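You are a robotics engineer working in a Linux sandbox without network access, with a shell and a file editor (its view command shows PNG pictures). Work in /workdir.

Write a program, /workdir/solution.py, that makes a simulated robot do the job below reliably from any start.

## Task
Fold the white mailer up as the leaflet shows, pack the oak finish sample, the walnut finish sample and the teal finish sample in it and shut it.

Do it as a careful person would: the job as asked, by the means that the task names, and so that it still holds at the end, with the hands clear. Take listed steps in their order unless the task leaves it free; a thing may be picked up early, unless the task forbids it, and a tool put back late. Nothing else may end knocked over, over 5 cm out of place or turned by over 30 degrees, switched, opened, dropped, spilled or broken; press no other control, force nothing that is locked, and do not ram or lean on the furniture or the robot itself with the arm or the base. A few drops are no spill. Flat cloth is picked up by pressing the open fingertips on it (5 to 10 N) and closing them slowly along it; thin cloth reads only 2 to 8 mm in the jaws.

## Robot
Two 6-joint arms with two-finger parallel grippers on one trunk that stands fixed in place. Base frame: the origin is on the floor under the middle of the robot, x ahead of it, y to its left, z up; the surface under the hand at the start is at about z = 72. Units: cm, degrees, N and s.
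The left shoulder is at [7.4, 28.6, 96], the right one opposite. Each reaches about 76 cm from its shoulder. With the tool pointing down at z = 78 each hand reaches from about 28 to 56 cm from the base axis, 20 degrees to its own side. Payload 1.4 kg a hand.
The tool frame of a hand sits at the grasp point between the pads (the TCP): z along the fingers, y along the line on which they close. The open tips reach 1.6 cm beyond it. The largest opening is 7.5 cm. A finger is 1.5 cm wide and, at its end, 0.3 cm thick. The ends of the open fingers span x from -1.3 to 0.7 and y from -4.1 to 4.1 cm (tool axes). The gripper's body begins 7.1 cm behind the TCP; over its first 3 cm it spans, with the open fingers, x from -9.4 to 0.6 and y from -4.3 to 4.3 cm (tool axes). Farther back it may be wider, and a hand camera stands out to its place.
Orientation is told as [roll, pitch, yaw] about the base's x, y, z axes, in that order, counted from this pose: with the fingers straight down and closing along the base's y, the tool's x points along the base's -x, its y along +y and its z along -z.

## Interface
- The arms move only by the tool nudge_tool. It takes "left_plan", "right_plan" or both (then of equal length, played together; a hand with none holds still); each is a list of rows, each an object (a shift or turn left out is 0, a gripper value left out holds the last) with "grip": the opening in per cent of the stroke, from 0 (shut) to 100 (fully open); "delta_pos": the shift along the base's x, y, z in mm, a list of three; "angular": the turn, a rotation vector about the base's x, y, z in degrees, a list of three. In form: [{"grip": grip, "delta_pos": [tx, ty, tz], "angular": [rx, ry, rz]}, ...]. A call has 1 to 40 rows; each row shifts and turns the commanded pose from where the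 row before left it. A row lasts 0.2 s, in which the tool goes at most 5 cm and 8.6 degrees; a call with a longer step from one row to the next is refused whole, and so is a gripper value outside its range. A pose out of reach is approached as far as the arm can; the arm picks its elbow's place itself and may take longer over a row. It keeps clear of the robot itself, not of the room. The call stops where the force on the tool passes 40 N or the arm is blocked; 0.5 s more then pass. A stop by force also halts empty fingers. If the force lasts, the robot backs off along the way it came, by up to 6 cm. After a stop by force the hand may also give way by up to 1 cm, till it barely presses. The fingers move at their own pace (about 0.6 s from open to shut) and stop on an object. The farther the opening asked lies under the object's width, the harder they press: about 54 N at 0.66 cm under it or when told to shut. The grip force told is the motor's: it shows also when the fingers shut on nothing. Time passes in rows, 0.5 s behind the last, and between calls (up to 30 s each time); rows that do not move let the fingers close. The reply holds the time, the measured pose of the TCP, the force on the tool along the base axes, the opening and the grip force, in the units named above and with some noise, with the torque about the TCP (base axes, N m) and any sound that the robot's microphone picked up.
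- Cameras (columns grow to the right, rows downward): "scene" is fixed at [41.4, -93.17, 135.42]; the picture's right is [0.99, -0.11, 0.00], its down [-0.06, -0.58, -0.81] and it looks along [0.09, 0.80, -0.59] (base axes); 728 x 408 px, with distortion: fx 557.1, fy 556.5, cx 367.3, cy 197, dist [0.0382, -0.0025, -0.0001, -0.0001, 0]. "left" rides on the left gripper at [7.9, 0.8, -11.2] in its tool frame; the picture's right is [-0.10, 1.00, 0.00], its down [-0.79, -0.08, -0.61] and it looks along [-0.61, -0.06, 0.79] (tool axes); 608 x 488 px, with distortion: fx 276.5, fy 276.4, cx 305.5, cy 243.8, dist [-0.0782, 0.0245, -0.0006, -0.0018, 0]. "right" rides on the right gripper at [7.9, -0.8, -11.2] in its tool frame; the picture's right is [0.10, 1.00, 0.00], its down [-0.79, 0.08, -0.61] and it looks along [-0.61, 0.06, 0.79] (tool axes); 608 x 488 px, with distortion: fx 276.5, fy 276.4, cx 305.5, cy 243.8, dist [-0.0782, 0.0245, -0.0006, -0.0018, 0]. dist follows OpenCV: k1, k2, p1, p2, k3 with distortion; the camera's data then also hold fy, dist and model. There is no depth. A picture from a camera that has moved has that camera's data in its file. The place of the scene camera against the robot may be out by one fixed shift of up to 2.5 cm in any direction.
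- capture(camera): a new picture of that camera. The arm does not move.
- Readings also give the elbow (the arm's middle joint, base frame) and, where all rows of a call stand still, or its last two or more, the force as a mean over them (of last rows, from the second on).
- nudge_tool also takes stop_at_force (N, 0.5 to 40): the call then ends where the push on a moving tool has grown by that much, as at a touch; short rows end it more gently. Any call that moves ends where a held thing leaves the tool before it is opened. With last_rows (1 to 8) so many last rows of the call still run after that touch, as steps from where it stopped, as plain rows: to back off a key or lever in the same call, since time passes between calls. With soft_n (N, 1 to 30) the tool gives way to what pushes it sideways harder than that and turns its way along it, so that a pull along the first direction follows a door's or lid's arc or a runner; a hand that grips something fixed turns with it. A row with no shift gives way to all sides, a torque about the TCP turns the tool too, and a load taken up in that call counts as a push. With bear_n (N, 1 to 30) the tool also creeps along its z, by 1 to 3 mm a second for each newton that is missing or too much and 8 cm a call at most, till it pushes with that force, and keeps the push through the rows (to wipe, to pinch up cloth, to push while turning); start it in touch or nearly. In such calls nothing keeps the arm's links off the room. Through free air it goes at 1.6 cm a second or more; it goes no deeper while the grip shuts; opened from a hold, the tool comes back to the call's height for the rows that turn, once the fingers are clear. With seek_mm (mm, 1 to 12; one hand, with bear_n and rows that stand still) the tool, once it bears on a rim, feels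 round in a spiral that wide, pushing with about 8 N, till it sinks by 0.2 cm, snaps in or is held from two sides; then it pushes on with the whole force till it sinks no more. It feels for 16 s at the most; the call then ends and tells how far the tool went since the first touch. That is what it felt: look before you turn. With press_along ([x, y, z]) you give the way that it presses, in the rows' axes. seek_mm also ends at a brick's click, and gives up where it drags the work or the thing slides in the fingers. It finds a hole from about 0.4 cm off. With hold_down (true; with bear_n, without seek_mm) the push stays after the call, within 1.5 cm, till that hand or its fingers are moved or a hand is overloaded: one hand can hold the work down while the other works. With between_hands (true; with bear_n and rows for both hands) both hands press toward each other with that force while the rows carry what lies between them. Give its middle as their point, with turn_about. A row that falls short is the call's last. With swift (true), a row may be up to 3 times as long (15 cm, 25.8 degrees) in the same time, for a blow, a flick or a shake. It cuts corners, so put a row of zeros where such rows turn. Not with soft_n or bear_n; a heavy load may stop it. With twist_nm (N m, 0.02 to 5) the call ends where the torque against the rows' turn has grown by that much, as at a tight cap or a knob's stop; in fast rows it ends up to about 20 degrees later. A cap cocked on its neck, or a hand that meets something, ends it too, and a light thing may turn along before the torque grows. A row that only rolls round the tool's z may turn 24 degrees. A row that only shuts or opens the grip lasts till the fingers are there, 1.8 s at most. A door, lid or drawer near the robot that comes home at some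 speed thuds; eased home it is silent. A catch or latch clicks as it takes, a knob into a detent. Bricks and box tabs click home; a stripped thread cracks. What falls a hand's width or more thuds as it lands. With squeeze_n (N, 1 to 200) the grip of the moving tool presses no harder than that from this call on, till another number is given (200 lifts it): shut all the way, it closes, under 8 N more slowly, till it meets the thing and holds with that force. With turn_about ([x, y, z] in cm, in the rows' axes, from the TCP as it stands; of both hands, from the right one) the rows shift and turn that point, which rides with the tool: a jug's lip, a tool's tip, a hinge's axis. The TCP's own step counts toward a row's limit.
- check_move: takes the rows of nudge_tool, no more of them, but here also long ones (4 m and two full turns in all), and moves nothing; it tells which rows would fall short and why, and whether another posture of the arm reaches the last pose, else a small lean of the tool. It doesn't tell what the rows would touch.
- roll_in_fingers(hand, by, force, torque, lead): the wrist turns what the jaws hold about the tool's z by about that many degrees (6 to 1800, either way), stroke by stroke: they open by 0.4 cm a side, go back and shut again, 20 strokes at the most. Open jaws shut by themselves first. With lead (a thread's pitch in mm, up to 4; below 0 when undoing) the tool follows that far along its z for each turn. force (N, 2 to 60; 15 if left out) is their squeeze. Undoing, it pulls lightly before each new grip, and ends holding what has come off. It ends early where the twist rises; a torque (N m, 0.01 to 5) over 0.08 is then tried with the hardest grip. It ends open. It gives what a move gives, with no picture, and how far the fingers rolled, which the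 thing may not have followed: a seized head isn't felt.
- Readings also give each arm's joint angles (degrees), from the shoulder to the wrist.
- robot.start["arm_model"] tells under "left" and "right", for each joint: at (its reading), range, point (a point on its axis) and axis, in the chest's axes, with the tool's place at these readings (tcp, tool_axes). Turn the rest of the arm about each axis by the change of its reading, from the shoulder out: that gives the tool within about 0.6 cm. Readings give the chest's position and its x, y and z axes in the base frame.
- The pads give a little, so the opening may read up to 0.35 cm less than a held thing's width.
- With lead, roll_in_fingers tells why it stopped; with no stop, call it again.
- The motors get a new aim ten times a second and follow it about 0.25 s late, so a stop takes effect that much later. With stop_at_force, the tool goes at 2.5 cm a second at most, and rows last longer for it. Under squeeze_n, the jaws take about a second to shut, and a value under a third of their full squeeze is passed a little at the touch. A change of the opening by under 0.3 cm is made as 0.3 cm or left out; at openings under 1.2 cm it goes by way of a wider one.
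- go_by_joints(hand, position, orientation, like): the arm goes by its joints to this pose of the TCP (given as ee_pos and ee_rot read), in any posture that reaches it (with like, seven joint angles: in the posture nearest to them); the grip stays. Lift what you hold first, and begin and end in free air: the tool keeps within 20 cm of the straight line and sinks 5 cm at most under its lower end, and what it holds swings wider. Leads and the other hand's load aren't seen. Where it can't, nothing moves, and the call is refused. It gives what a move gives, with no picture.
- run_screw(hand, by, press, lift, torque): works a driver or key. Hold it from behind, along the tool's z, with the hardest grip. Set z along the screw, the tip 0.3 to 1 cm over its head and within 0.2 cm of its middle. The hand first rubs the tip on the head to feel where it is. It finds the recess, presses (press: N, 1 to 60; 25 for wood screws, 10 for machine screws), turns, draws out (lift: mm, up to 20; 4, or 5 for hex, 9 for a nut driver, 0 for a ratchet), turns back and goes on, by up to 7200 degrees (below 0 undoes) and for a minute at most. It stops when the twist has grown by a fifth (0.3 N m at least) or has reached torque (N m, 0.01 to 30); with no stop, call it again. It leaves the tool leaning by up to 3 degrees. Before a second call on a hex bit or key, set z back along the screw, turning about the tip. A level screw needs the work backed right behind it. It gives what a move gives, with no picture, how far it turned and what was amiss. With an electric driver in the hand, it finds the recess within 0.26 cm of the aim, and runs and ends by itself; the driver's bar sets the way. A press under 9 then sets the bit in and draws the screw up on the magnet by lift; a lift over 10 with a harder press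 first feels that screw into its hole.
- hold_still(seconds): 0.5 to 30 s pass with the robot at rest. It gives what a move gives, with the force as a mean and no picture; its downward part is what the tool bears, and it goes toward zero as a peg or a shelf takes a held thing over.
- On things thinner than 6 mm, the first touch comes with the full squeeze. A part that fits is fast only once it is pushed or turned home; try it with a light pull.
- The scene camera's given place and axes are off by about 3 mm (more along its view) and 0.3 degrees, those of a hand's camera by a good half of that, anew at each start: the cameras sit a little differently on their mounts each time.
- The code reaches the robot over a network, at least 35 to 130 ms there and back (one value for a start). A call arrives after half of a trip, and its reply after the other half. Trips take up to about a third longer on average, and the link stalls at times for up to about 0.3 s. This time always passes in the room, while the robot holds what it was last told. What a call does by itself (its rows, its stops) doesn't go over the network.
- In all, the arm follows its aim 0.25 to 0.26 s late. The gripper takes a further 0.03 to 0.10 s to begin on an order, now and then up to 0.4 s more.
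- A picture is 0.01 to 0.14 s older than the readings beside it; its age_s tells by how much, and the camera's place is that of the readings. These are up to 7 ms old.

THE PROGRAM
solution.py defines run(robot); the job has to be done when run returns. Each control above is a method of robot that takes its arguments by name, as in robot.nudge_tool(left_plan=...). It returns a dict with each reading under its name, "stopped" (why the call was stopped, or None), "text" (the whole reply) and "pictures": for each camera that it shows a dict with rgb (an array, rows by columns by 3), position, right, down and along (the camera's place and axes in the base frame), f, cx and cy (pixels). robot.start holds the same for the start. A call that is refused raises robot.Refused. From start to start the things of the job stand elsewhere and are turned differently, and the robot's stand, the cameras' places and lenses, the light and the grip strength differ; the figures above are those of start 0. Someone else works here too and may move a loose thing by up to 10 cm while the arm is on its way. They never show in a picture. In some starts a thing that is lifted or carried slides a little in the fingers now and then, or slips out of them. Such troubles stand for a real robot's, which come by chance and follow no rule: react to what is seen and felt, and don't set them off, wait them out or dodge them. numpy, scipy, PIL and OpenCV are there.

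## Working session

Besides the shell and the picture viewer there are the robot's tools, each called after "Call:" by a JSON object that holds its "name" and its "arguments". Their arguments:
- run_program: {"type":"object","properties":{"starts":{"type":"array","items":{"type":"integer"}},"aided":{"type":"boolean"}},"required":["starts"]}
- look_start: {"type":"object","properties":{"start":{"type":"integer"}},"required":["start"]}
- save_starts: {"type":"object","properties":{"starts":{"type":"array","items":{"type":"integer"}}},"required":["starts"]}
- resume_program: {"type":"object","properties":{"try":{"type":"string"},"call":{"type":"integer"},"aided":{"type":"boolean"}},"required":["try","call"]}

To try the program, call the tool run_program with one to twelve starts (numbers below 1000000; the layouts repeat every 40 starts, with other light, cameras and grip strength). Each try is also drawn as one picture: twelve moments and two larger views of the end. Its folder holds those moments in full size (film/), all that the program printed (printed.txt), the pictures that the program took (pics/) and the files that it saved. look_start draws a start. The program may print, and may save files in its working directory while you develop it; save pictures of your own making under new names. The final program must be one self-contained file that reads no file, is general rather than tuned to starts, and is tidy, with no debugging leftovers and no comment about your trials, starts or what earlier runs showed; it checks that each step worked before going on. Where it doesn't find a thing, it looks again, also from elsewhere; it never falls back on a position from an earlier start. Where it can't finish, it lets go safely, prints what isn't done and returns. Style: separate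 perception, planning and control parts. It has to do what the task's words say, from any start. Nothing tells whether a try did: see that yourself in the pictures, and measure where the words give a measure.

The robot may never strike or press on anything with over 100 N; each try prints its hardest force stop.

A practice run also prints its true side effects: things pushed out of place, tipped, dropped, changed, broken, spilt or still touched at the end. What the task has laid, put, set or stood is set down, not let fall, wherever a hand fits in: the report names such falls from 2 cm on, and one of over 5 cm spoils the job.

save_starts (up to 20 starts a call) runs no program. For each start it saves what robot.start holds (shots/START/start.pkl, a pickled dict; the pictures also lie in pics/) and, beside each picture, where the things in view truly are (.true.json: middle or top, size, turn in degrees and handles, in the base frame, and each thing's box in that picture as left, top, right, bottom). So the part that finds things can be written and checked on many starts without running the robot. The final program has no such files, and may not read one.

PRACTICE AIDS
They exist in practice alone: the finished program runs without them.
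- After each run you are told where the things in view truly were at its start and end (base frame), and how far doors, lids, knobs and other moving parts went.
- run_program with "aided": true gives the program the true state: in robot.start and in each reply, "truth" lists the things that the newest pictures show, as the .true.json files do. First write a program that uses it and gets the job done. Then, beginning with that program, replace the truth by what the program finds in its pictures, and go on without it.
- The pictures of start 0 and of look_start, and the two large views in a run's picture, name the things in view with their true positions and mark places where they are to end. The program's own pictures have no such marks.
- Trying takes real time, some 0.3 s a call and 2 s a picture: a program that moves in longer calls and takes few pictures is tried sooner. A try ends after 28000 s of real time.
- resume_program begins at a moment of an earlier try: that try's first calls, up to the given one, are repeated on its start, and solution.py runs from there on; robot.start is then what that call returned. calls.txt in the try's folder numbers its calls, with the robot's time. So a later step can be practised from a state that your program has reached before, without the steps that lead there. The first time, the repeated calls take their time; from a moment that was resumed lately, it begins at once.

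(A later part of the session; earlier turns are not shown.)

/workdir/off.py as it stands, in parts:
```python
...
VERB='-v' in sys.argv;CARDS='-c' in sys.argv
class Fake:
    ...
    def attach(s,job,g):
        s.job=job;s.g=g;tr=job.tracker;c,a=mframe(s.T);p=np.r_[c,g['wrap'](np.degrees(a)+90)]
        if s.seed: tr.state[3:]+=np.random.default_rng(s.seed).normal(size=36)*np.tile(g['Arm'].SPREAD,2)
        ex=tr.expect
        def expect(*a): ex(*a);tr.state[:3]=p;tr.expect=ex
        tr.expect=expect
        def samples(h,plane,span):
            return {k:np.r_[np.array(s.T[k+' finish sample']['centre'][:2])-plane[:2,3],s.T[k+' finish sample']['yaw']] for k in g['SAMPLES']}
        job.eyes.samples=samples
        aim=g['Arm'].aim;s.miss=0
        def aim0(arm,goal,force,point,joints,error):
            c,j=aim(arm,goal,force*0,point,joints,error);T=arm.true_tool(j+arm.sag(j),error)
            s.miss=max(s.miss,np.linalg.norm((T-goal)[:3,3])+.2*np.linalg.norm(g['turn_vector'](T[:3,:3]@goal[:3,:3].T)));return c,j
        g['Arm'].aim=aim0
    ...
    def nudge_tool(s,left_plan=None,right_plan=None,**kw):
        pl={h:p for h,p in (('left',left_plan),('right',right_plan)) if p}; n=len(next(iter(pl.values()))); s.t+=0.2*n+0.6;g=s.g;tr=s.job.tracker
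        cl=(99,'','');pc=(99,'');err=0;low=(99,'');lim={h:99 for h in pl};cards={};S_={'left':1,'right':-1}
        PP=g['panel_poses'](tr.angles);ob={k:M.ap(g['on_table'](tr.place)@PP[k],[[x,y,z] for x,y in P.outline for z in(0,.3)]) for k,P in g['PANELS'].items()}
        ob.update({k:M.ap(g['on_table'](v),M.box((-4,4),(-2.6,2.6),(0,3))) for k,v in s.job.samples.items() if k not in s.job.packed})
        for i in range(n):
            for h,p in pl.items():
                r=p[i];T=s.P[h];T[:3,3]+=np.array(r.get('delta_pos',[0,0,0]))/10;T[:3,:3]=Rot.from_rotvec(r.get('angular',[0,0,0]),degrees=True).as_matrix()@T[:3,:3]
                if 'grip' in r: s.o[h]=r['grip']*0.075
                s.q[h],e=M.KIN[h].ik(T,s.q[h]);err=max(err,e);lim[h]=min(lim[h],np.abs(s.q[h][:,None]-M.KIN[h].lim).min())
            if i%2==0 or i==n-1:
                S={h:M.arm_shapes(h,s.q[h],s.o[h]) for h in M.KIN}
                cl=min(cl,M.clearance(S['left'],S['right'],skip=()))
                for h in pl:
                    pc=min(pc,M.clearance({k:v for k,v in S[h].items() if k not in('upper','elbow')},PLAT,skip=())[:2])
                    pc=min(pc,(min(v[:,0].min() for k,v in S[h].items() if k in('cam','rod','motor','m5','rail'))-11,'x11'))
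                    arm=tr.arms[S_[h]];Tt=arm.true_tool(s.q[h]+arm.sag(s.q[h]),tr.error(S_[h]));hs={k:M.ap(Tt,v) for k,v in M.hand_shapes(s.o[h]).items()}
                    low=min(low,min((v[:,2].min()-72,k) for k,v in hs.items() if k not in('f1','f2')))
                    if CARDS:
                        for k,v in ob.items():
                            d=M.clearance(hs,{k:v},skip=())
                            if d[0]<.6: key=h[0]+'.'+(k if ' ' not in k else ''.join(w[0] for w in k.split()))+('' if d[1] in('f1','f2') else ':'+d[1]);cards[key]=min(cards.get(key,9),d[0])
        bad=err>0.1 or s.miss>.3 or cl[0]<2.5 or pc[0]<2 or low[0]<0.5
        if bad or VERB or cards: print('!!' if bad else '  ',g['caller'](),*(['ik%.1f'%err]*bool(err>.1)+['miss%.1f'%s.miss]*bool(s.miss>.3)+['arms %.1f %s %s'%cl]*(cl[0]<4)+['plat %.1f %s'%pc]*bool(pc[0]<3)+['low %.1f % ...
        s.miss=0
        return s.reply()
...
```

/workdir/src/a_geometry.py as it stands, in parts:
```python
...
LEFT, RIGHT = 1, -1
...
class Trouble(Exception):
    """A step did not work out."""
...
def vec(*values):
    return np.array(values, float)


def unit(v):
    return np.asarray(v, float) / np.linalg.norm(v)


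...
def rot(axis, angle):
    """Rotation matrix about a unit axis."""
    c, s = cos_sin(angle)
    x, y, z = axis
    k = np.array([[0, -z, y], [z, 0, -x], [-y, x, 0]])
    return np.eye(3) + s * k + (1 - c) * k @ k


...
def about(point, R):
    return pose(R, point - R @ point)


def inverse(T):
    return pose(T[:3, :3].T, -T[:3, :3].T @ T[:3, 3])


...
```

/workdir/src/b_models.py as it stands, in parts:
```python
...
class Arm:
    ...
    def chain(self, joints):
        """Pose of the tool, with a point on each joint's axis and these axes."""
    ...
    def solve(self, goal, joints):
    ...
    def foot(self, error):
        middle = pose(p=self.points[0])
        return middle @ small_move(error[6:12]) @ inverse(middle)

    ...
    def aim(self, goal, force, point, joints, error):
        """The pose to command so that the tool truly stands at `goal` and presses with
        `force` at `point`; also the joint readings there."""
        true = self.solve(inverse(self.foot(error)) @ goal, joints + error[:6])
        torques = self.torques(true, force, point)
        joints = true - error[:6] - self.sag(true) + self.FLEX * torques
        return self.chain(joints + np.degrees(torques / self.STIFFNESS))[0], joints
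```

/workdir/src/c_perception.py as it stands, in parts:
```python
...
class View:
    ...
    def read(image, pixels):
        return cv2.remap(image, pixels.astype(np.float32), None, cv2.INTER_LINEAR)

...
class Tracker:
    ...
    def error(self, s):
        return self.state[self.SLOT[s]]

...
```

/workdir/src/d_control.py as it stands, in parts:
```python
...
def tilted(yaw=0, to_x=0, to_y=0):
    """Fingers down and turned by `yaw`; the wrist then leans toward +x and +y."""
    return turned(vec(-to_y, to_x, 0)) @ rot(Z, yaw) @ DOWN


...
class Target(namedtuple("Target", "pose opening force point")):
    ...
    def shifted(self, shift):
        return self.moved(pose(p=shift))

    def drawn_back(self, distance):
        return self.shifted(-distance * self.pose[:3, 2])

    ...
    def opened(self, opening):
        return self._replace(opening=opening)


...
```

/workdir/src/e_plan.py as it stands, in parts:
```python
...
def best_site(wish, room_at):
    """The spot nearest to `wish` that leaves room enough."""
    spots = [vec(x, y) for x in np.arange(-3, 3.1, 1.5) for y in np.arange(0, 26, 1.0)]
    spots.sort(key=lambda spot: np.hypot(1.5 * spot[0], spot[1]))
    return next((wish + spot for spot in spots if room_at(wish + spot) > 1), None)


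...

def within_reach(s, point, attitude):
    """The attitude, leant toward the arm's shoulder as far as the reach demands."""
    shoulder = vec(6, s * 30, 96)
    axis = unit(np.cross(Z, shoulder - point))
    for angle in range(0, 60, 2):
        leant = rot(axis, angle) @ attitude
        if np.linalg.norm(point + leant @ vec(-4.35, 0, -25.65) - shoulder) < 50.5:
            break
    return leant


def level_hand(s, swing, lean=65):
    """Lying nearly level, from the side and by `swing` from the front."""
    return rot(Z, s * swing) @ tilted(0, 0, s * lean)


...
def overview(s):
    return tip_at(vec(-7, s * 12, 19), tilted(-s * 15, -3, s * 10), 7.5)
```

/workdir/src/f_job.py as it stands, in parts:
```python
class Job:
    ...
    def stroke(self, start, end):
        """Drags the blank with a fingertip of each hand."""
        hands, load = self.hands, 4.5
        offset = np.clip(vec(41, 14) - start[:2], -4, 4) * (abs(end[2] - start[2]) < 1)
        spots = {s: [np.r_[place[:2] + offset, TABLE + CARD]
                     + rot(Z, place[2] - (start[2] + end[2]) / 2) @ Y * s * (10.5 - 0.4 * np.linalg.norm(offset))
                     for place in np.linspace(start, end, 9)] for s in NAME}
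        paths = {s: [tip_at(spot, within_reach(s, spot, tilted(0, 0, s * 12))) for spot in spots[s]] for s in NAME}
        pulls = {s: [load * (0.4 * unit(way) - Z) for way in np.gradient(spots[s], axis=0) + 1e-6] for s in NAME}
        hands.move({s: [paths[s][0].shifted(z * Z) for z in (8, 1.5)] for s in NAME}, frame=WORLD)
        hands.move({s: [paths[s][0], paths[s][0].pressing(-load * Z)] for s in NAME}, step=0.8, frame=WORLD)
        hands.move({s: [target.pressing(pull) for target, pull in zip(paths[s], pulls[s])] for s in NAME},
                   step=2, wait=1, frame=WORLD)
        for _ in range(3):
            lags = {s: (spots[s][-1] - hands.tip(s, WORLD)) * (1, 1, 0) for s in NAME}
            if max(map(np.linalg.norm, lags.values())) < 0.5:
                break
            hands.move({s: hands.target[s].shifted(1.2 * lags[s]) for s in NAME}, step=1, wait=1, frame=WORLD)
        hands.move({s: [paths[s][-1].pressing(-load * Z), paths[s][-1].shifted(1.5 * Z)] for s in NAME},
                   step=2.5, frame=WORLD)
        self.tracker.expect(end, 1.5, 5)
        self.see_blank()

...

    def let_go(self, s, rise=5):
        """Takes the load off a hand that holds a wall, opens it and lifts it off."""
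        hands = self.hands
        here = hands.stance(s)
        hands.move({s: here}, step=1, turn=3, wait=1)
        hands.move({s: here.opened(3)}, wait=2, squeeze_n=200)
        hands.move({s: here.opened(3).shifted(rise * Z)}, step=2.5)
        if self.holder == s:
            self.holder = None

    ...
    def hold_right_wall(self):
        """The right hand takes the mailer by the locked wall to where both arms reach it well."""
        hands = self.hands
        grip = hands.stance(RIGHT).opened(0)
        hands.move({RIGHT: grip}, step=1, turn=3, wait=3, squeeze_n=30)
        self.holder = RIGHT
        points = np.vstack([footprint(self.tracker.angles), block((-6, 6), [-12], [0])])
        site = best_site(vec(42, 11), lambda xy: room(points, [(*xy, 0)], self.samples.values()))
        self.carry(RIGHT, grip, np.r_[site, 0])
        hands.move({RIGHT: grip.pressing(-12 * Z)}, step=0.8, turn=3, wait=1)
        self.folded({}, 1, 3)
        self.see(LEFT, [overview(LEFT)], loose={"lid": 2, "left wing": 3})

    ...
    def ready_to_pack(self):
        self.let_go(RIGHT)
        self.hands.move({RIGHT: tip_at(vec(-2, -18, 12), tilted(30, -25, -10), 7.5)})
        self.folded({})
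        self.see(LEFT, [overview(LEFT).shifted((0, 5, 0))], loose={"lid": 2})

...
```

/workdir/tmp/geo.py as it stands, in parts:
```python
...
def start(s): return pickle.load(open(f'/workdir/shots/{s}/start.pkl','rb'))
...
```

```bash
cd /workdir && cat pb.py | head -120; sed -n 1,60p lib1.py | grep -n "def lean" -A4; sed -n 60,160p tmp/chain.txt | cut -c1-170
```

```text
X=np.array([1.,0,0]);Y=np.array([0,1.,0])
def side(s,psi,lo,lr=0): return ori(-s*psi,-lr,s*lo)
def gripfront(b,s,lo,fw):
    H='L' if s>0 else 'R';p=pol([-5.65,s*5,0],-X,fw,3.4);P=lambda t:rot(Y,-t)@side(s,90,lo)
    t=90-fw;up=-P(t)[:,2]
    b.go('g0',**{H:[at(p+[-1,s*4,12],P(t),5),at(p+up*5,P(t),5),at(p,P(t),5)]},v=2.5,free='fw')
    b.go('g1',**{H:at(p,P(t),0)},wait=3,squeeze_n=25)
    p=np.array([-5.65,s*5,3.55])
    return lambda N=0,f=np.zeros(3),t=0:at(p,P(t),0,f=f-N*Z)
def carry(b,H,hd,xy,head,n=12):
    o0=b.o.copy();h0=heading(b);o1=np.array([*xy,72.]);W=[]
    p,R,g,f=hd(1.5)
    for t in np.linspace(0,1,n+1):
        Q=rot(Z,h0+(head-h0)*t);o=o0+(o1-o0)*min(1,t*1.5)
        W.append((b.Q.T@(o+Q@p-b.o),b.Q.T@Q@R,0,(f[0],b.Q.T@(o+Q@f[1]-b.o))))
    b.go('carry',**{H:W},v=1.5,w=5,wait=2);b.o=o;b.Q=Q
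    if b.fake: b.r.T['white mailer'].update(centre=[*xy,72.1],yaw=head-90)
def letgo(b,s,hd,lo):
    H='L' if s>0 else 'R';p,R,g,f=hd()
    b.go('open',**{H:[(p,R,0,None),(p,R,3,None)]},wait=2)
    b.go('off',**{H:[(p-R[:,2]*5,R,3,None),(p+[-1,s*6,12],R,3,None)]},free='fw')
def ear(b,s,e):
    H='L' if s>0 else 'R';k='lr'[s<0]+('be' if e>0 else 'fe');n=s*Y;u=-e*X
    hinge=np.array([e*(6.1 if e>0 else 5.65),s*9.49,0])
    ax=lambda a:Z*(np.interp(a,[30,100],[1.8,3.8]) if e>0 else 3)
    if e>0: pose=lambda a:lean(57,s*np.interp(a,[0,45,90,140],[85,92,112,128]),-s*90)
    else: pose=lambda a:side(s,75,37,10)
    p=hinge+4.1*n-2.2*u+ax(0)
    b.go('e0',**{H:[at(p+6*n+[-2,0,5],pose(0)),at(p+4.5*n+[0,0,1],pose(0)),at(p,pose(0))]},free='row lbe rbe' if e>0 else '')
    a=swing(b,H,hinge,n,0,150,4.0,pose,1.2,3.0,k,u=u,off=0.8,step=25,free=k,ax=ax)
    b.note(b.r.hold_still(seconds=4));b.A[k]=78
    P=lambda a:at(hinge+4*(n*cs(a)[0]+u*cs(a)[1])+0.9*(n*cs(a)[1]-u*cs(a)[0])+ax(max(a,100)),pose(max(a,90)))
    b.go('e1',**{H:[P(a) for a in (125,100,75,60)]},v=2.5,free=k)
    b.go('e2',**{H:at([0,s*18,7 if e>0 else 10],pose(90))},free=k)
def right_back(b,s):
    H='L' if s>0 else 'R';P=lean(48,s*103,-s*90);k='lr'[s<0]
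    W=lambda a,y=11.8:at(pol([5.65,s*y,0],X,a,11,1.1),P)
    b.go('rb0',**{H:[at([3,s*18,11],P),W(52,18),W(52)]},free='' if not b.fake else k+'lw lid')
    b.go('rb1',**{H:[W(a) for a in (64,75,86,98)]},v=2,wait=2,free=k+'lw')
    b.go('rb2',**{H:[W(76),W(76,18)]},v=2.5,free=k+'lw')
def holder(s,lo):
    p=np.array([-5.65,s*5,3.55]);P=side(s,90,lo);c=np.array([0,s*9.83,0])
    def hd(N=12,roll=0):
        Q=rot(X,-s*roll);return at(c+Q@(p-c),Q@P,0,f=-N*Z)
    return hd
def sideflap(b,s,hd):
    H,O=('L','R')[::s];n=s*Y;HG=[0,s*9.83,0];k='lr'[s<0];fl=' '.join(k+x for x in ('ow','wt','iw','be','fe'))
    P=lambda lo,lr=0:ori(0,-lr,s*lo)
    b.go('s0',**{H:[at([0,s*27,9],P(38)),at([0,s*26,3],P(42))]},free='')
    b.go('tilt',**{O:[hd(2),hd(2,10)],H:at([0,s*26,1.2],P(42))},v=1.5,w=3,wait=1)
    b.go('under',**{H:at([0,s*21,1.2],P(42))},v=2)
    b.go('hold',**{O:[hd(2),hd()]},v=1.2,w=3,wait=1);b.track()
    up=lambda a:at(pol(HG,n,a,np.interp(a,[8,60],[11.2,10.8]),0.4),P(np.interp(a,[8,50,90],[42,48,30]),np.interp(a,[30,90],[0,26])))
    b.go('up',**{H:[up(a) for a in np.arange(10,51,10)]},v=2.5,free=fl)
    b.go('up',**{H:[up(a) for a in np.arange(60,91,10)]},v=2.5,free=fl)
    C=np.array([0,s*9.5,6.65])
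    def over(t,r,g,F):
        c,sn=cs(t);return at(C+r*(Z*c-n*sn)+0.4*(n*c+Z*sn),P(np.interp(t,[0,80],[30,0]),32),g,-n,f=F*(-n*c-Z*sn))
    for t,r,g,F in ((20,4.3,3,2),(45,4.3,5,3),(70,4.3,6.5,3),(95,4.3,6.5,3)):
        b.go('roll',**{H:over(t,r,g,F)},v=1.5,free=fl)
    for yi,z,g,F in ((5.6,5,5.5,3),(6.5,3.6,4.2,2),(7.8,2.6,2.6,1)):
        b.go('vee',**{H:at([0.3,s*yi,z],P(0,33),g,-n,f=-F*Z)},v=1.0,free=fl)
def palm(s,F,g,z=7.4,l=51,px=-3.8,y=8.9):
    R=ori(0,-l,0);c=np.array([px,s*y,z]);return (c-R@[0.6,0,-7.1],R,g,(-F*Z,c))
def lock(b,s):
    H='L' if s>0 else 'R';k='lr'[s<0];fl=' '.join(k+x for x in ('ow','wt','iw','be','fe'))+' base';nf=not b.fake
    P=ori(0,-33,0)
    b.go('low',**{H:at([0.5,s*8.7,0.9],P,3.2)},v=1,wait=1,free=fl)
    b.go('pinch',**{H:at([0.5,s*9.4,0.9],P,0)},v=1,wait=5,squeeze_n=200,free=fl)
    b.go('palm',**{H:[at([0.5,s*9.4,0.9],P,1.5)]*3+[palm(s,0,1.5,8.3,y=9.3)]},v=1,w=4,wait=1,free=fl)
    for F in (8,15,22,28):
        r=b.go('hold',**{H:palm(s,F*nf,0,y=9.3)},v=0.7,w=3,wait=3,squeeze_n=4,free=fl)
        if 'click' in r['text']: return True
def grabbed(b,s):
    h='left' if s>0 else 'right';p,R=b.meas(h);p,R=b.Q.T@(p-b.o),b.Q.T@R;c=np.array([0,s*9.83,0])
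    def hd(N=12,roll=0):
        Q=rot(X,-s*roll);q=c+Q@(p-c);return (q,Q@R,0,(-N*Z,q))
    def track():
        q,Q=b.meas(h);yaw=Rot.from_matrix(Q@R.T).as_euler('xyz',degrees=True)[2]
        b.Q=rot(Z,yaw);b.o=(q-b.Q@p)*[1,1,0]+72*Z;b.log('track',b.angles(),heading(b))
    b.track=track
    return hd
def poke(b,s):
    H='L' if s>0 else 'R';P=lean(42,s*125,-s*90);k='lr'[s<0]
    b.go('pk0',**{H:at([2.5,s*13,12],P)},free=k+'lw')
    b.go('pk1',**{H:at([6,s*13,12],P,f=1.5*X)},v=1.5,wait=1,free=k+'lw')
    b.go('pk2',**{H:at([2.5,s*13,12],P)},v=2,free=k+'lw')
184.9 rbe R tip[4 -13.1 1.6] d[0.6 -0.4 -0.4] r[-1 3 -1] o0.0 rbe=40 
186.0 rbe R tip[3 -11.7 2 ] d[0.6 -0.4 -0.7] r[-1 4 -1] o0.0 rbe=64 
187.0 rbe R tip[2.8 -10.1 2.4] d[0.6 -0.5 -0.9] r[-1 3 -1] o0.0 rbe=86 
188.0 rbe R tip[3 -8.6 2.4] d[0.7 -0.5 -1.1] r[-1 3 -1] o0.0 rbe=109 
189.1 rbe R tip[4 -7.3 2.7] d[0.7 -0.6 -1.2] r[-1 3 -1] o0.0 bw=70 rbe=131 
189.9 rbe R tip[4.4 -7.2 2.9] d[0.7 -0.6 -1.2] r[-1 3 -1] o0.0 bw=66 rbe=135 
196.0 e1 R tip[3.5 -12.5 3.2] d[0.6 -0.4 -0.7] r[0 4 -1] o0.0 rbe=78 
197.2 e2 R tip[0.3 -18.3 6.1] d[0.6 -0.3 -0.6] r[0 3 -1] o0.0 
201.5 e0 R tip[-7.9 -14.3 1.9] d[0.3 -0.9 -0.8] r[-1 3 -1] o0.0 
202.8 rfe R tip[-4.6 -14 2.3] d[0.2 -0.9 -0.8] r[-1 3 -1] o0.0 rfe=24 
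203.8 rfe R tip[-3.6 -13.1 2.3] d[0.2 -0.9 -0.8] r[-1 3 -1] o0.0 rfe=46 
204.9 rfe R tip[-2.1 -12.1 2.2] d[0.2 -0.9 -0.8] r[-1 3 -1] o0.0 rfe=67 
205.9 rfe R tip[-1.7 -10.2 2.3] d[0.2 -0.9 -0.8] r[-2 3 -1] o0.0 rfe=90 
206.9 rfe R tip[-2.1 -8.5 2.2] d[0.2 -1 -0.8] r[-2 3 -1] o0.0 rfe=114 
208.0 rfe R tip[-2.7 -7.2 2.2] d[0.3 -1 -0.8] r[-2 3 -1] o0.0 rfe=134 
214.0 e1 R tip[-3.1 -13 1.8] d[0.2 -0.8 -0.7] r[-1 3 -1] o0.0 rfe=77 
215.2 e2 R tip[-1.2 -18.8 8.6] d[0 -0.6 -0.7] r[-1 3 -1] o0.0 
219.5 rb0 R tip[13.2 -12.7 7.8] d[0.4 -0.4 -0.6] r[0 4 -1] o0.0 
222.1 rb1 R tip[5.4 -12.5 10.2] d[0.4 -0.4 -0.6] r[-1 3 -1] o0.0 bw=92 fw=89 rlw=6 
225.6 s0 R tip[-0.4 -26.2 2.9] d[0.4 -0.1 -0 ] r[0 3 -1] o0.0 bw=82 fw=87 
227.8 tilt L tip[-5.3 6 4.7] d[0.3 -0 0.5] r[0 -4 1] o0.3 R tip[-0.5 -26.2 1.1] d[0.4 -0.1 -0 ] r[0 3 -1] o0.0 low=2 lwt=2 
229.2 under R tip[-0.4 -21.6 0.8] d[0.4 -0.3 -0.2] r[0 3 -1] o0.0 
231.3 hold L tip[-5.7 5.4 4 ] d[0.5 -0.3 0.6] r[0 -4 1] o0.3 low=1 riw=4 row=8 rwt=5 
232.9 up R tip[-0.5 -18.5 7.4] d[0.4 -0.4 -0.4] r[0 3 -1] o0.0 riw=11 rlw=2 row=32 rwt=12 
234.3 up R tip[-0.8 -11.8 9.3] d[0.2 -0.7 -0.8] r[-1 3 -1] o0.0 bw=77 rbe=86 rfe=88 riw=4 row=76 rwt=5 
236.0 roll R tip[-0.8 -10.6 9.3] d[0.2 -0.8 -0.9] r[-1 3 -1] o3.0 rbe=90 rfe=90 riw=7 row=90 rwt=9 
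237.0 roll R tip[-0.7 -10.5 8.6] d[0.3 -0.9 -0.8] r[-1 2 -1] o5.0 riw=13 rwt=28 
238.2 roll R tip[-0.7 -10.1 7.6] d[0.4 -0.9 -0.6] r[-1 2 -1] o6.5 rbe=95 rwt=61 
239.3 roll R tip[-0.6 -9.9 6.1] d[0.4 -0.9 -0.6] r[-1 2 -1] o6.5 riw=50 rwt=65 
240.6 vee R tip[-0.3 -9.2 4.7] d[0.5 -0.9 -0.5] r[-1 2 -1] o5.5 rbe=90 riw=73 row=88 rwt=62 
241.6 vee R tip[0 -8.8 3.5] d[0.5 -0.9 -0.6] r[-1 2 -1] o4.2 riw=86 rwt=59 
243.1 vee L tip[-5.8 5.3 4 ] d[0.3 -0.2 0.5] r[0 -4 1] o0.3 R tip[0.1 -8.9 3.3] d[0.4 -1 -0.7] r[-1 2 -1] o2.5 riw=103 rwt=54 
245.6 pinch riw=114 rwt=52 
248.3 lean L tip[-5.2 5.5 4.1] d[0.4 -0.2 0.4] r[0 -4 0] o0.3 R tip[2.2 -8.8 1.5] d[0.6 -1 -0.9] r[-1 2 -1] o3.0 bw=79 fw=91 riw=111 rwt=50 
249.9 hold R tip[2.2 -9.1 1.4] d[0.6 -0.9 -0.8] r[-1 2 -1] o1.9 riw=115 rwt=54 
252.0 hold riw=121 row=90 
253.6 open L tip[-5.9 5.4 3.7] d[0.3 -0.1 0.3] r[0 -4 0] o3.0 bw=81 rwt=58 
259.4 off L tip[10.8 18.2 9.6] d[-0 0.3 -0 ] r[2 -3 0] o0.0 rwt=60 
260.9 in L tip[10.6 11.6 9.4] d[-0 0.2 0.1] r[1 -3 0] o0.0 riw=120 
263.1 hold L tip[7.1 11.3 11.2] d[0 0.3 0.1] r[1 -3 0] o0.0 llw=17 l=8 
264.3 hold L tip[6.9 11.3 11.2] d[0.1 0.3 0.1] r[1 -3 0] o0.0 
265.6 hold L tip[6.9 11.2 11 ] d[0.2 0.3 0.1] r[1 -4 0] o0.0 
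268.3 hold R tip[2.2 -9.5 1.4] d[0.8 -0.8 -0.6] r[-1 1 -1] o0.9 
270.9 hold R tip[1.9 -9.5 0.7] d[1.2 -0.6 -0.2] r[0 1 -1] o0.9 bw=90 llw=10 l=4 riw=114 rwt=66 
274.7 hold R tip[2.2 -9.5 1.6] d[0.7 -0.8 -0.6] r[-1 1 -1] o0.9 llw=8 
276.4 hold R tip[2.1 -9.5 2.1] d[0.8 -0.8 -0.7] r[-1 2 -1] o0.9 llw=6 l=2 riw=113 rwt=67 
279.2 hold R tip[2 -9.3 1.9] d[1 -0.6 -0.4] r[0 1 -1] o0.9 
280.6 hold bw=91 fw=90 llw=8 riw=94 rwt=86 
282.3 hold 
284.5 rb2 L tip[4 20.6 10.6] d[-0.1 0.5 -0.3] r[2 -3 0] o0.0 llw=6 
287.1 hold R tip[3 -9.2 2.1] d[1 -0.7 -0.6] r[0 1 -1] o0.9 riw=92 rwt=88 
288.9 e0 L tip[7.4 14.3 0.7] d[-0.1 0.3 -0.4] r[1 -3 0] o0.0 
290.2 lbe L tip[4.4 14.1 0.9] d[-0 0.3 -0.3] r[1 -3 0] o0.0 lbe=29 
291.2 lbe L tip[2.8 13.1 1.9] d[-0 0.3 -0.1] r[1 -3 0] o0.0 lbe=50 
292.3 lbe L tip[2.1 11.6 3.3] d[0 0.3 0.3] r[1 -3 0] o0.0 lbe=70 
293.3 lbe L tip[1.7 9.9 4.3] d[-0 0.3 0.6] r[1 -3 1] o0.0 lbe=92 
294.4 lbe L tip[2.2 8.4 4.7] d[-0.1 0.2 0.9] r[0 -3 1] o0.0 lbe=113 
295.4 lbe L tip[3.2 7.2 4.9] d[-0.1 0.2 1.1] r[0 -3 1] o0.0 lbe=137 
301.4 e1 L tip[2.2 12.9 4.1] d[-0.1 0.3 0.4] r[1 -3 1] o0.0 lbe=78 
302.7 e2 L tip[-1.3 18.6 6.9] d[-0.1 0.5 0 ] r[2 -3 0] o0.0 
306.7 e0 L tip[-8.4 13.6 3.9] d[0.3 0.3 0.6] r[1 -3 1] o0.0 
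307.9 lfe L tip[-5 13.6 3.8] d[0.2 0.3 0.6] r[1 -3 1] o0.0 lfe=16 
309.0 lfe L tip[-3.8 12.9 3.6] d[0.2 0.3 0.6] r[1 -3 1] o0.0 lfe=38 
310.1 lfe L tip[-2.7 11.8 3.5] d[0.2 0.2 0.6] r[1 -3 1] o0.0 lfe=64 
311.2 lfe L tip[-2.2 10.1 3.6] d[0.2 0.2 0.6] r[0 -3 1] o0.0 lfe=94 
312.2 lfe L tip[-2.5 8.3 3.6] d[0.2 0.1 0.7] r[0 -3 1] o0.0 lfe=127 
313.3 lfe L tip[-2.7 6.8 3.7] d[0.3 0 0.8] r[0 -3 1] o0.0 lfe=146 
314.1 lfe L tip[-2.7 6.8 3.7] d[0.3 0 0.8] r[0 -4 1] o0.0 
315.0 lfe L tip[-2.8 6.7 3.7] d[0.4 0 0.8] r[0 -4 1] o0.0 
315.8 lfe L tip[-2.7 6.7 3.7] d[0.4 0 0.8] r[0 -4 1] o0.0 
316.6 lfe 
323.0 e1 L tip[-3.2 12.5 3.5] d[0.3 0.2 0.6] r[1 -3 1] o0.0 lfe=87 
324.2 e2 L tip[-1 18.4 10.2] d[0.2 0.5 0.4] r[1 -3 1] o0.0 
327.7 pk0 L tip[1.6 13.8 12.5] d[0 0.4 0.6] r[1 -3 1] o0.0 
329.1 pk1 L tip[5.4 14.3 12.9] d[-0.1 0.3 0.6] r[1 -3 1] o0.0 llw=-1 l=-2 
330.4 pk2 L tip[1.6 13.7 12.6] d[0 0.4 0.6] r[1 -3 1] o0.0 llw=3 
332.4 s0 L tip[-1.8 26.8 3 ] d[-0 0.7 -0.4] r[2 -3 0] o0.0 
335.1 tilt L tip[-1.5 26.9 0.9] d[0 0.7 -0.4] r[2 -3 0] o0.0 R tip[3.2 -9.8 2.1] d[0.7 -0.8 -1 ] r[-1 2 -1] o0.9 
336.3 under L tip[-1.4 21.7 0.8] d[0.1 0.6 -0.3] r[2 -3 0] o0.0 
339.1 hold R tip[3 -9 2.1] d[1 -0.6 -0.6] r[0 1 -1] o0.9 liw=6 low=10 lwt=7 
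340.7 up L tip[-1.9 18.4 7.8] d[0 0.5 -0.1] r[2 -3 0] o0.0 bw=88 liw=10 low=34 lwt=11 
342.3 up L tip[-1.6 11 11.6] d[0.1 0.2 0.8] r[0 -3 1] o0.0 lfe=89 liw=6 low=81 lwt=7 
343.1 roll L tip[-1.5 9.9 11.2] d[0 0.1 1 ] r[0 -3 1] o3.0 liw=10 low=90 lwt=12 
344.1 roll L tip[-1.4 9.2 10.4] d[0.1 -0 1 ] r[0 -4 1] o5.0 lbe=90 liw=14 lwt=31 
345.2 roll L tip[-1.4 8.5 9.1] d[0.2 -0.2 1 ] r[-1 -4 1] o6.5 lwt=54 
346.2 roll L tip[-1.5 8.4 7.3] d[0.2 -0.3 1 ] r[-1 -4 1] o6.5 liw=12 low=87 lwt=82 
347.3 vee L tip[-1.4 8.3 5.7] d[0.2 -0.3 1 ] r[-1 -4 1] o5.5 liw=33 low=85 lwt=84 
348.3 vee L tip[-1 8.4 4.5] d[0.2 -0.3 1 ] r[-1 -4 1] o4.3 low=89 lwt=98 
349.3 vee L tip[-0.7 9.1 3.8] d[0.2 -0.2 1.1] r[-1 -4 1] o2.6 liw=58 
351.1 low L tip[-0.2 8.7 2.3] d[0.2 -0.2 1.1] r[-1 -4 1] o3.2 
352.9 pinch L tip[-0.3 9.7 2.3] d[0.2 -0.2 1.1] r[-1 -4 1] o0.9 fw=88 liw=106 lwt=74 
355.5 palm L tip[1.7 9.6 4.7] d[-0.1 -0.1 1.4] r[-1 -4 1] o1.5 liw=101 lwt=78 
358.0 hold L tip[2 9.8 4.2] d[0.1 -0.2 1.6] r[-1 -4 1] o1.1 lwt=80 
359.8 hold L tip[1.8 9.7 4.1] d[-0.1 -0.2 1.5] r[-1 -4 1] o1.1 
362.8 hold L tip[1.8 9.8 2.9] d[0.3 -0.3 1.7] r[-1 -4 1] o0.9 liw=98 lwt=82 
365.2 hold L tip[1.5 9.8 2.6] d[-0.1 -0.1 1.3] r[-1 -3 1] o0.9 
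366.5 un0 L tip[1.5 9.7 2.6] d[-0 -0.2 1.4] r[-1 -4 1] o0.9 
367.9 un1 
369.7 un2 L tip[-1.5 12.7 11.5] d[-0.1 -0.1 1.3] r[-1 -4 1] o3.0 
373.2 w0 L tip[7.5 12.7 11.8] d[-0.3 0.2 -0.1] r[1 -3 0] o0.0 fw=89 
374.7 llw L tip[4.6 12.8 12.2] d[-0.2 0.3 0 ] r[2 -3 0] o0.0 bw=91 llw=19 l=6 
```

```bash
cd /workdir && python - <<'E'
import pickle,numpy as np
st=pickle.load(open('shots/21/start.pkl','rb'))
for k in ('left','right'): print(np.array(st['arm_model'][k]['range']).tolist())
print(np.round(st['arm_model']['left']['point'],1).tolist(), st['arm_model']['left']['at'])
E
python off.py 21 -v | cut -c1-120 | awk '{print}' > /tmp/v.txt; python - <<'E'
import re
for l in open('/tmp/v.txt'):
    for h,q in re.findall(r'([lr])\[([-\d ]+)\]',l):
        q=[int(x) for x in q.split()]
        if len(q)==6 and (q[2]<40 or abs(q[3])>75 or q[2]>135 or q[1]<5 or abs(q[5])>105 or q[4]<15 or q[4]>165): print(l.split()[0 if l[0]==' ' else 1],h,q)
E
```

```text
[[-148.0, 173.0], [-88.0, 118.0], [0.0, 0.0], [2.0, 175.0], [-88.0, 88.0], [2.0, 178.0], [-118.0, 118.0]]
[[-148.0, 173.0], [-88.0, 118.0], [0.0, 0.0], [2.0, 175.0], [-88.0, 88.0], [2.0, 178.0], [-118.0, 118.0]]
[[6.0, 30.0, -4.1], [7.4, 28.5, 0.0], [7.4, 28.5, 0.0], [14.3, 21.1, 24.4], [31.6, 2.7, 24.1], [34.2, -0.1, 16.6], [31.5, 2.8, 13.2]] [46.89, 22.64, 0.0, 81.73, 76.25, 90.2, 46.78]
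survey:893 l [30, 1, 110, 55, 97, 19]
lift_edge:1009 r [38, 62, 37, 70, 87, 62]
lift_edge:1011 r [38, 62, 38, 69, 87, 62]
stand_back_w:982 r [45, 75, 35, 31, 73, 70]
fold_ear:1116 r [40, 27, 136, -16, 69, -28]
lock_right_w:1198 l [-3, 106, 26, 76, 35, -19]
lock_right_w:1203 l [-22, 59, 66, 88, 43, -44]
fold_ear:1116 l [-11, 95, 18, 88, 36, -27]
fold_ear:1116 l [-5, 22, 140, 10, 52, -77]
roll_side_wa:1168 l [19, 31, 143, -44, 105, 12]
press_home:1176 l [19, 34, 143, -46, 105, 12]
press_home:1178 l [19, 34, 143, -46, 105, 12]
press_home:1179 l [19, 34, 143, -46, 105, 12]
let_go:1094 l [19, 34, 143, -46, 105, 12]
let_go:1095 l [19, 34, 143, -46, 105, 12]
let_go:1096 l [19, 21, 143, -33, 105, 12]
fold_wing:1243 l [3, 28, 148, -58, 64, 77]
hold_left_wa:1253 l [23, 23, 157, -51, 109, 15]
hold_left_wa:1254 l [23, 23, 157, -51, 109, 15]
hold_left_wa:1255 l [23, 23, 157, -51, 109, 15]
fold_wing:1245 r [17, 25, 141, -44, 53, 70]
fold_tuck:1284 r [52, 45, 129, -76, 99, -80]
fold_tuck:1284 r [51, 47, 128, -77, 99, -80]
fold_tuck:1284 r [50, 49, 127, -77, 98, -80]
fold_tuck:1284 r [50, 50, 125, -77, 97, -80]
fold_tuck:1291 r [55, 31, 146, -78, 102, -79]
shut_lid:1374 r [51, 26, 148, -49, 79, -92]
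let_go:1094 l [23, 23, 157, -51, 109, 15]
let_go:1095 l [23, 23, 157, -51, 109, 15]
let_go:1096 l [23, 6, 155, -33, 109, 14]
shut_lid:1381 l [9, 17, 136, -15, 56, 58]
shut_lid:1381 r [59, 28, 136, -40, 86, -87]
shut_lid:1385 l [9, 18, 138, -18, 55, 58]
shut_lid:1385 l [9, 19, 139, -20, 55, 58]
shut_lid:1385 l [9, 20, 141, -23, 55, 58]
shut_lid:1386 r [59, 21, 147, -43, 85, -87]
shut_lid:1387 l [9, 29, 144, -35, 56, 58]
shut_lid:1389 l [9, 29, 144, -35, 56, 58]
shut_lid:1389 l [9, 29, 144, -35, 56, 58]
shut_lid:1391 l [3, 8, 140, -6, 52, 52]
```

```bash
cd /workdir && python - <<'E'
s=open('src/b_models.py').read()
s=s.replace('''        `force` at `point`; also the joint readings there."""
        true = self.solve(inverse(self.foot(error)) @ goal, joints + error[:6])
''','''        `force` at `point`; also the joint readings there. Where the arm would be stretched
        too far, the wrist leans toward the shoulder."""
        inward = unit(np.cross(Z, self.points[0] - point))
        for lean in range(0, 60, 3):
            leant = inverse(self.foot(error)) @ about(point, rot(inward, lean)) @ goal
            true = self.solve(leant, joints + error[:6])
            if true[2] - error[2] > 32 and true[3] - error[3] < 82:
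                break
''')
open('src/b_models.py','w').write(s)
s=open('src/e_plan.py').read()
a=s.index('def within_reach');b=s.index('def level_hand')
s=s[:a]+s[b:]
open('src/e_plan.py','w').write(s)
s=open('src/f_job.py').read()
s=s.replace("within_reach(s, spot, tilted(0, 0, s * 12))","tilted(0, 0, s * 12)")
s=s.replace("here.opened(3).shifted(rise * Z)","here.opened(3).drawn_back(3).shifted(3 * Z)").replace("def let_go(self, s, rise=5)","def let_go(self, s)")
s=s.replace("best_site(vec(42, 11)","best_site(vec(42, 7)")
open('src/f_job.py','w').write(s)
s=open('off.py').read()
s=s.replace("+.2*np.linalg.norm(g['turn_vector'](T[:3,:3]@goal[:3,:3].T)));return c,j",");s.lean=max(s.lean,np.linalg.norm(g['turn_vector'](T[:3,:3]@goal[:3,:3].T)));return c,j")
s=s.replace("np.linalg.norm((T-goal)[:3,3])","np.linalg.norm(g['apply'](T@g['inverse'](goal),point)-point)").replace("s.miss=0\n        def","s.miss=s.lean=0\n        def").replace("        s.miss=0\n        return","        s.miss=s.lean=0\n        return")
s=s.replace("if bad or VERB or cards:","if bad or VERB or cards or s.lean>2:").replace("+['arms %.1f","+['lean%.0f'%s.lean]*bool(s.lean>2)+['arms %.1f")
open('off.py','w').write(s)
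E
(python off.py 21 > /tmp/o21 &  python off.py 2 1 > /tmp/o2; wait; cat /tmp/o21 /tmp/o2)
```

```text
!! stand_back_w:977 arms 2.2 rail f1 r[45 75 35 31 73 70] [41. 11. 80.]
!! fold_front_w:1021 arms 2.3 f2 f1 r[35 54 89  4 69 61] [41. 11. 80.]
!! roll_side_wa:1157 arms 2.2 root f1 r[ 50  39  97  22 113  45] [40. 11.  0.]
!! roll_side_wa:1159 arms 2.4 root f1 r[ 50  41  98  18 114  45] [40. 11.  0.]
!! let_go:1091 arms 2.2 root m5 l[ 16  20 117  42  64 -72] [40. 11.  0.]
   lock_right_w:1193 lean12 arms 3.8 root m5 
   lock_right_w:1198 lean12 
   fold_ear:1111 lean6 
!! shut_lid:1377 arms 2.1 cam rail r[ 50  25 139 -39  78 -93] [42.  7.  0.]
The mailer is folded, packed and shut.
time 490
!! stroke:931 miss2.9 lean3 l[ 4 54 84 45 76  3] r[36 78 35 58 77 35] [28. 10. 33.]
!! stroke:937 miss5.7 lean4 l[ 4 54 84 45 76  3] r[36 78 35 57 77 35] [28. 10. 33.]
!! stroke:937 miss8.0 lean4 l[ 4 54 84 45 76  3] r[36 79 34 56 77 35] [28. 10. 33.]
!! stroke:937 miss9.9 lean5 l[ 4 54 84 45 76  3] r[36 79 34 56 77 35] [28. 10. 33.]
!! stroke:938 miss3.1 l[ 4 52 84 47 76  3] r[36 78 33 62 77 34] [28. 10. 33.]
   stroke:931 lean3 
   stroke:938 lean3 
   lift_edge:1004 lean6 
!! lift_edge:1006 miss2.0 l[ -7  67  76  56  34 -22] r[37 65 33 71 84 58] [41. 11. 80.]
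!! stand_back_w:977 lean6 arms 2.1 rail f1 r[42 73 42 20 67 67] [41. 11. 80.]
!! stand_back_w:977 lean9 arms 1.3 rail f1 r[43 78 37 19 68 67] [41. 11. 80.]
!! stand_back_w:979 lean6 arms 2.1 rail f1 r[34 50 82  5 60 62] [41. 11. 80.]
!! fold_front_w:1021 arms 2.5 f2 f1 r[33 57 76 20 67 55] [41. 11. 80.]
!! fold_front_w:1021 arms 1.5 f2 f1 r[33 58 77 15 65 56] [41. 11. 80.]
!! fold_front_w:1021 arms 1.2 f2 f1 r[34 60 77 11 65 57] [41. 11. 80.]
!! fold_front_w:1023 arms 1.3 f2 f1 r[ 35  49  51  73  79 -27] [41. 11. 80.]
!! fold_ear:1112 arms 1.5 root root r[ 42  43 105  -1  66 -30] [40. 11.  0.]
!! roll_side_wa:1157 arms 1.9 root root r[ 46  39  92  23 106  39] [40. 11.  0.]
!! roll_side_wa:1157 arms 1.0 root root r[ 48  44  88  26 109  40] [40. 11.  0.]
!! roll_side_wa:1159 arms 1.6 root root r[ 48  46  89  22 110  40] [40. 11.  0.]
!! roll_side_wa:1159 arms 2.3 root rail r[ 48  47  90  19 110  40] [40. 11.  0.]
!! let_go:1091 arms 1.3 root m5 l[ 16  21 115  46  62 -73] [40. 11.  0.]
   lock_right_w:1193 lean15 arms 3.2 root m5 
   lock_right_w:1198 lean15 
   fold_ear:1111 lean9 
!! pack:1304 arms 1.3 root m5 r[ 49  57  75  23 112  40] [42.  7.  0.]
!! pack:1309 arms 1.3 root m5 r[ 31  25 113  14  90  -3] [42.  7.  0.]
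!! pack:1304 arms 1.3 root m5 r[ 49  55  74  25 112  40] [42.  7.  0.]
!! pack:1309 arms 1.3 root m5 r[ 31  25 113  14  90  -3] [42.  7.  0.]
!! pack:1304 arms 1.3 root m5 r[ 49  54  74  28 112  40] [42.  7.  0.]
!! pack:1307 arms 2.5 root m5 r[ 49  55  74  26 112  40] [42.  7.  0.]
!! pack:1309 arms 1.6 root m5 r[ 31  25 113  14  90  -3] [42.  7.  0.]
!! shut_lid:1377 arms 1.0 cam rail r[ 47  29 132 -34  72 -97] [42.  7.  0.]
!! shut_lid:1378 arms 0.8 f1 f2 r[ 45  32 129 -35  71 -98] [42.  7.  0.]
!! shut_lid:1380 arms 0.7 f1 f2 l[ 16  21 135 -18  58  63] r[ 46  34 130 -36  71 -98] [42.  7.  0.]
!! shut_lid:1380 arms 0.7 f1 f2 l[ 16  21 136 -20  58  63] r[ 46  35 130 -39  71 -98] [42.  7.  0.]
!! shut_lid:1380 arms 0.7 f1 f2 l[ 16  23 138 -23  58  63] r[ 47  36 131 -41  72 -98] [42.  7.  0.]
!! shut_lid:1381 arms 0.8 f1 f2 r[ 50  20 149 -42  75 -95] [42.  7.  0.]
The mailer is folded, packed and shut.
time 501
```

```bash
cd /workdir && python - <<'E'
s=open('src/b_models.py').read()
s=s.replace('''            if true[2] - error[2] > 32 and true[3] - error[3] < 82:
                break
''','''            if abs(self.chain(true)[0] - leant).max() < 0.02 and true[2] - error[2] > 32 and true[3] - error[3] < 82:
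                break
        else:
            raise Trouble("a pose is out of reach")
''')
open('src/b_models.py','w').write(s)
s=open('src/f_job.py').read()
s=s.replace("overview(LEFT).shifted((0, 5, 0))","overview(LEFT).shifted((2, 9, 0))")
open('src/f_job.py','w').write(s)
E
(python off.py 0 2 > /tmp/o21 &  python off.py 2 1 > /tmp/o2; wait; cat /tmp/o21 /tmp/o2 | grep -v "f1 \|f2 "); python build.py cheat
```

```text
   lift_edge:1006 lean3 
   lift_edge:1008 lean3 
!! roll_side_wa:1159 arms 2.3 root root r[ 48  41  95  21 111  43] [40. 11.  0.]
!! let_go:1093 arms 2.1 root m5 l[ 16  21 116  49  60 -74] [40. 11.  0.]
   lock_right_w:1195 lean15 
   lock_right_w:1200 lean15 
   fold_ear:1113 lean9 
!! hold_left_wa:1250 plat 1.6 cam l[ 32  25 151 -38 111  17] [42.  7.  0.]
The mailer is folded, packed and shut.
time 496
   stroke:933 lean9 
   stroke:940 lean9 
   stroke:933 lean3 
   stroke:940 lean3 
   lift_edge:1006 lean6 
   lift_edge:1008 lean6 
!! fold_ear:1114 arms 1.5 root root r[ 42  43 105  -1  66 -30] [40. 11.  0.]
!! roll_side_wa:1159 arms 1.9 root root r[ 46  39  92  23 106  39] [40. 11.  0.]
!! roll_side_wa:1159 arms 1.0 root root r[ 48  44  88  26 109  40] [40. 11.  0.]
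!! roll_side_wa:1161 arms 1.6 root root r[ 48  46  89  22 110  40] [40. 11.  0.]
!! roll_side_wa:1161 arms 2.3 root rail r[ 48  47  90  19 110  40] [40. 11.  0.]
!! let_go:1093 arms 1.3 root m5 l[ 16  21 115  46  62 -73] [40. 11.  0.]
   lock_right_w:1195 lean15 arms 3.2 root m5 
   lock_right_w:1200 lean15 
   fold_ear:1113 lean9 
!! shut_lid:1379 arms 1.0 cam rail r[ 47  29 132 -34  72 -97] [42.  7.  0.]
The mailer is folded, packed and shut.
time 499
```

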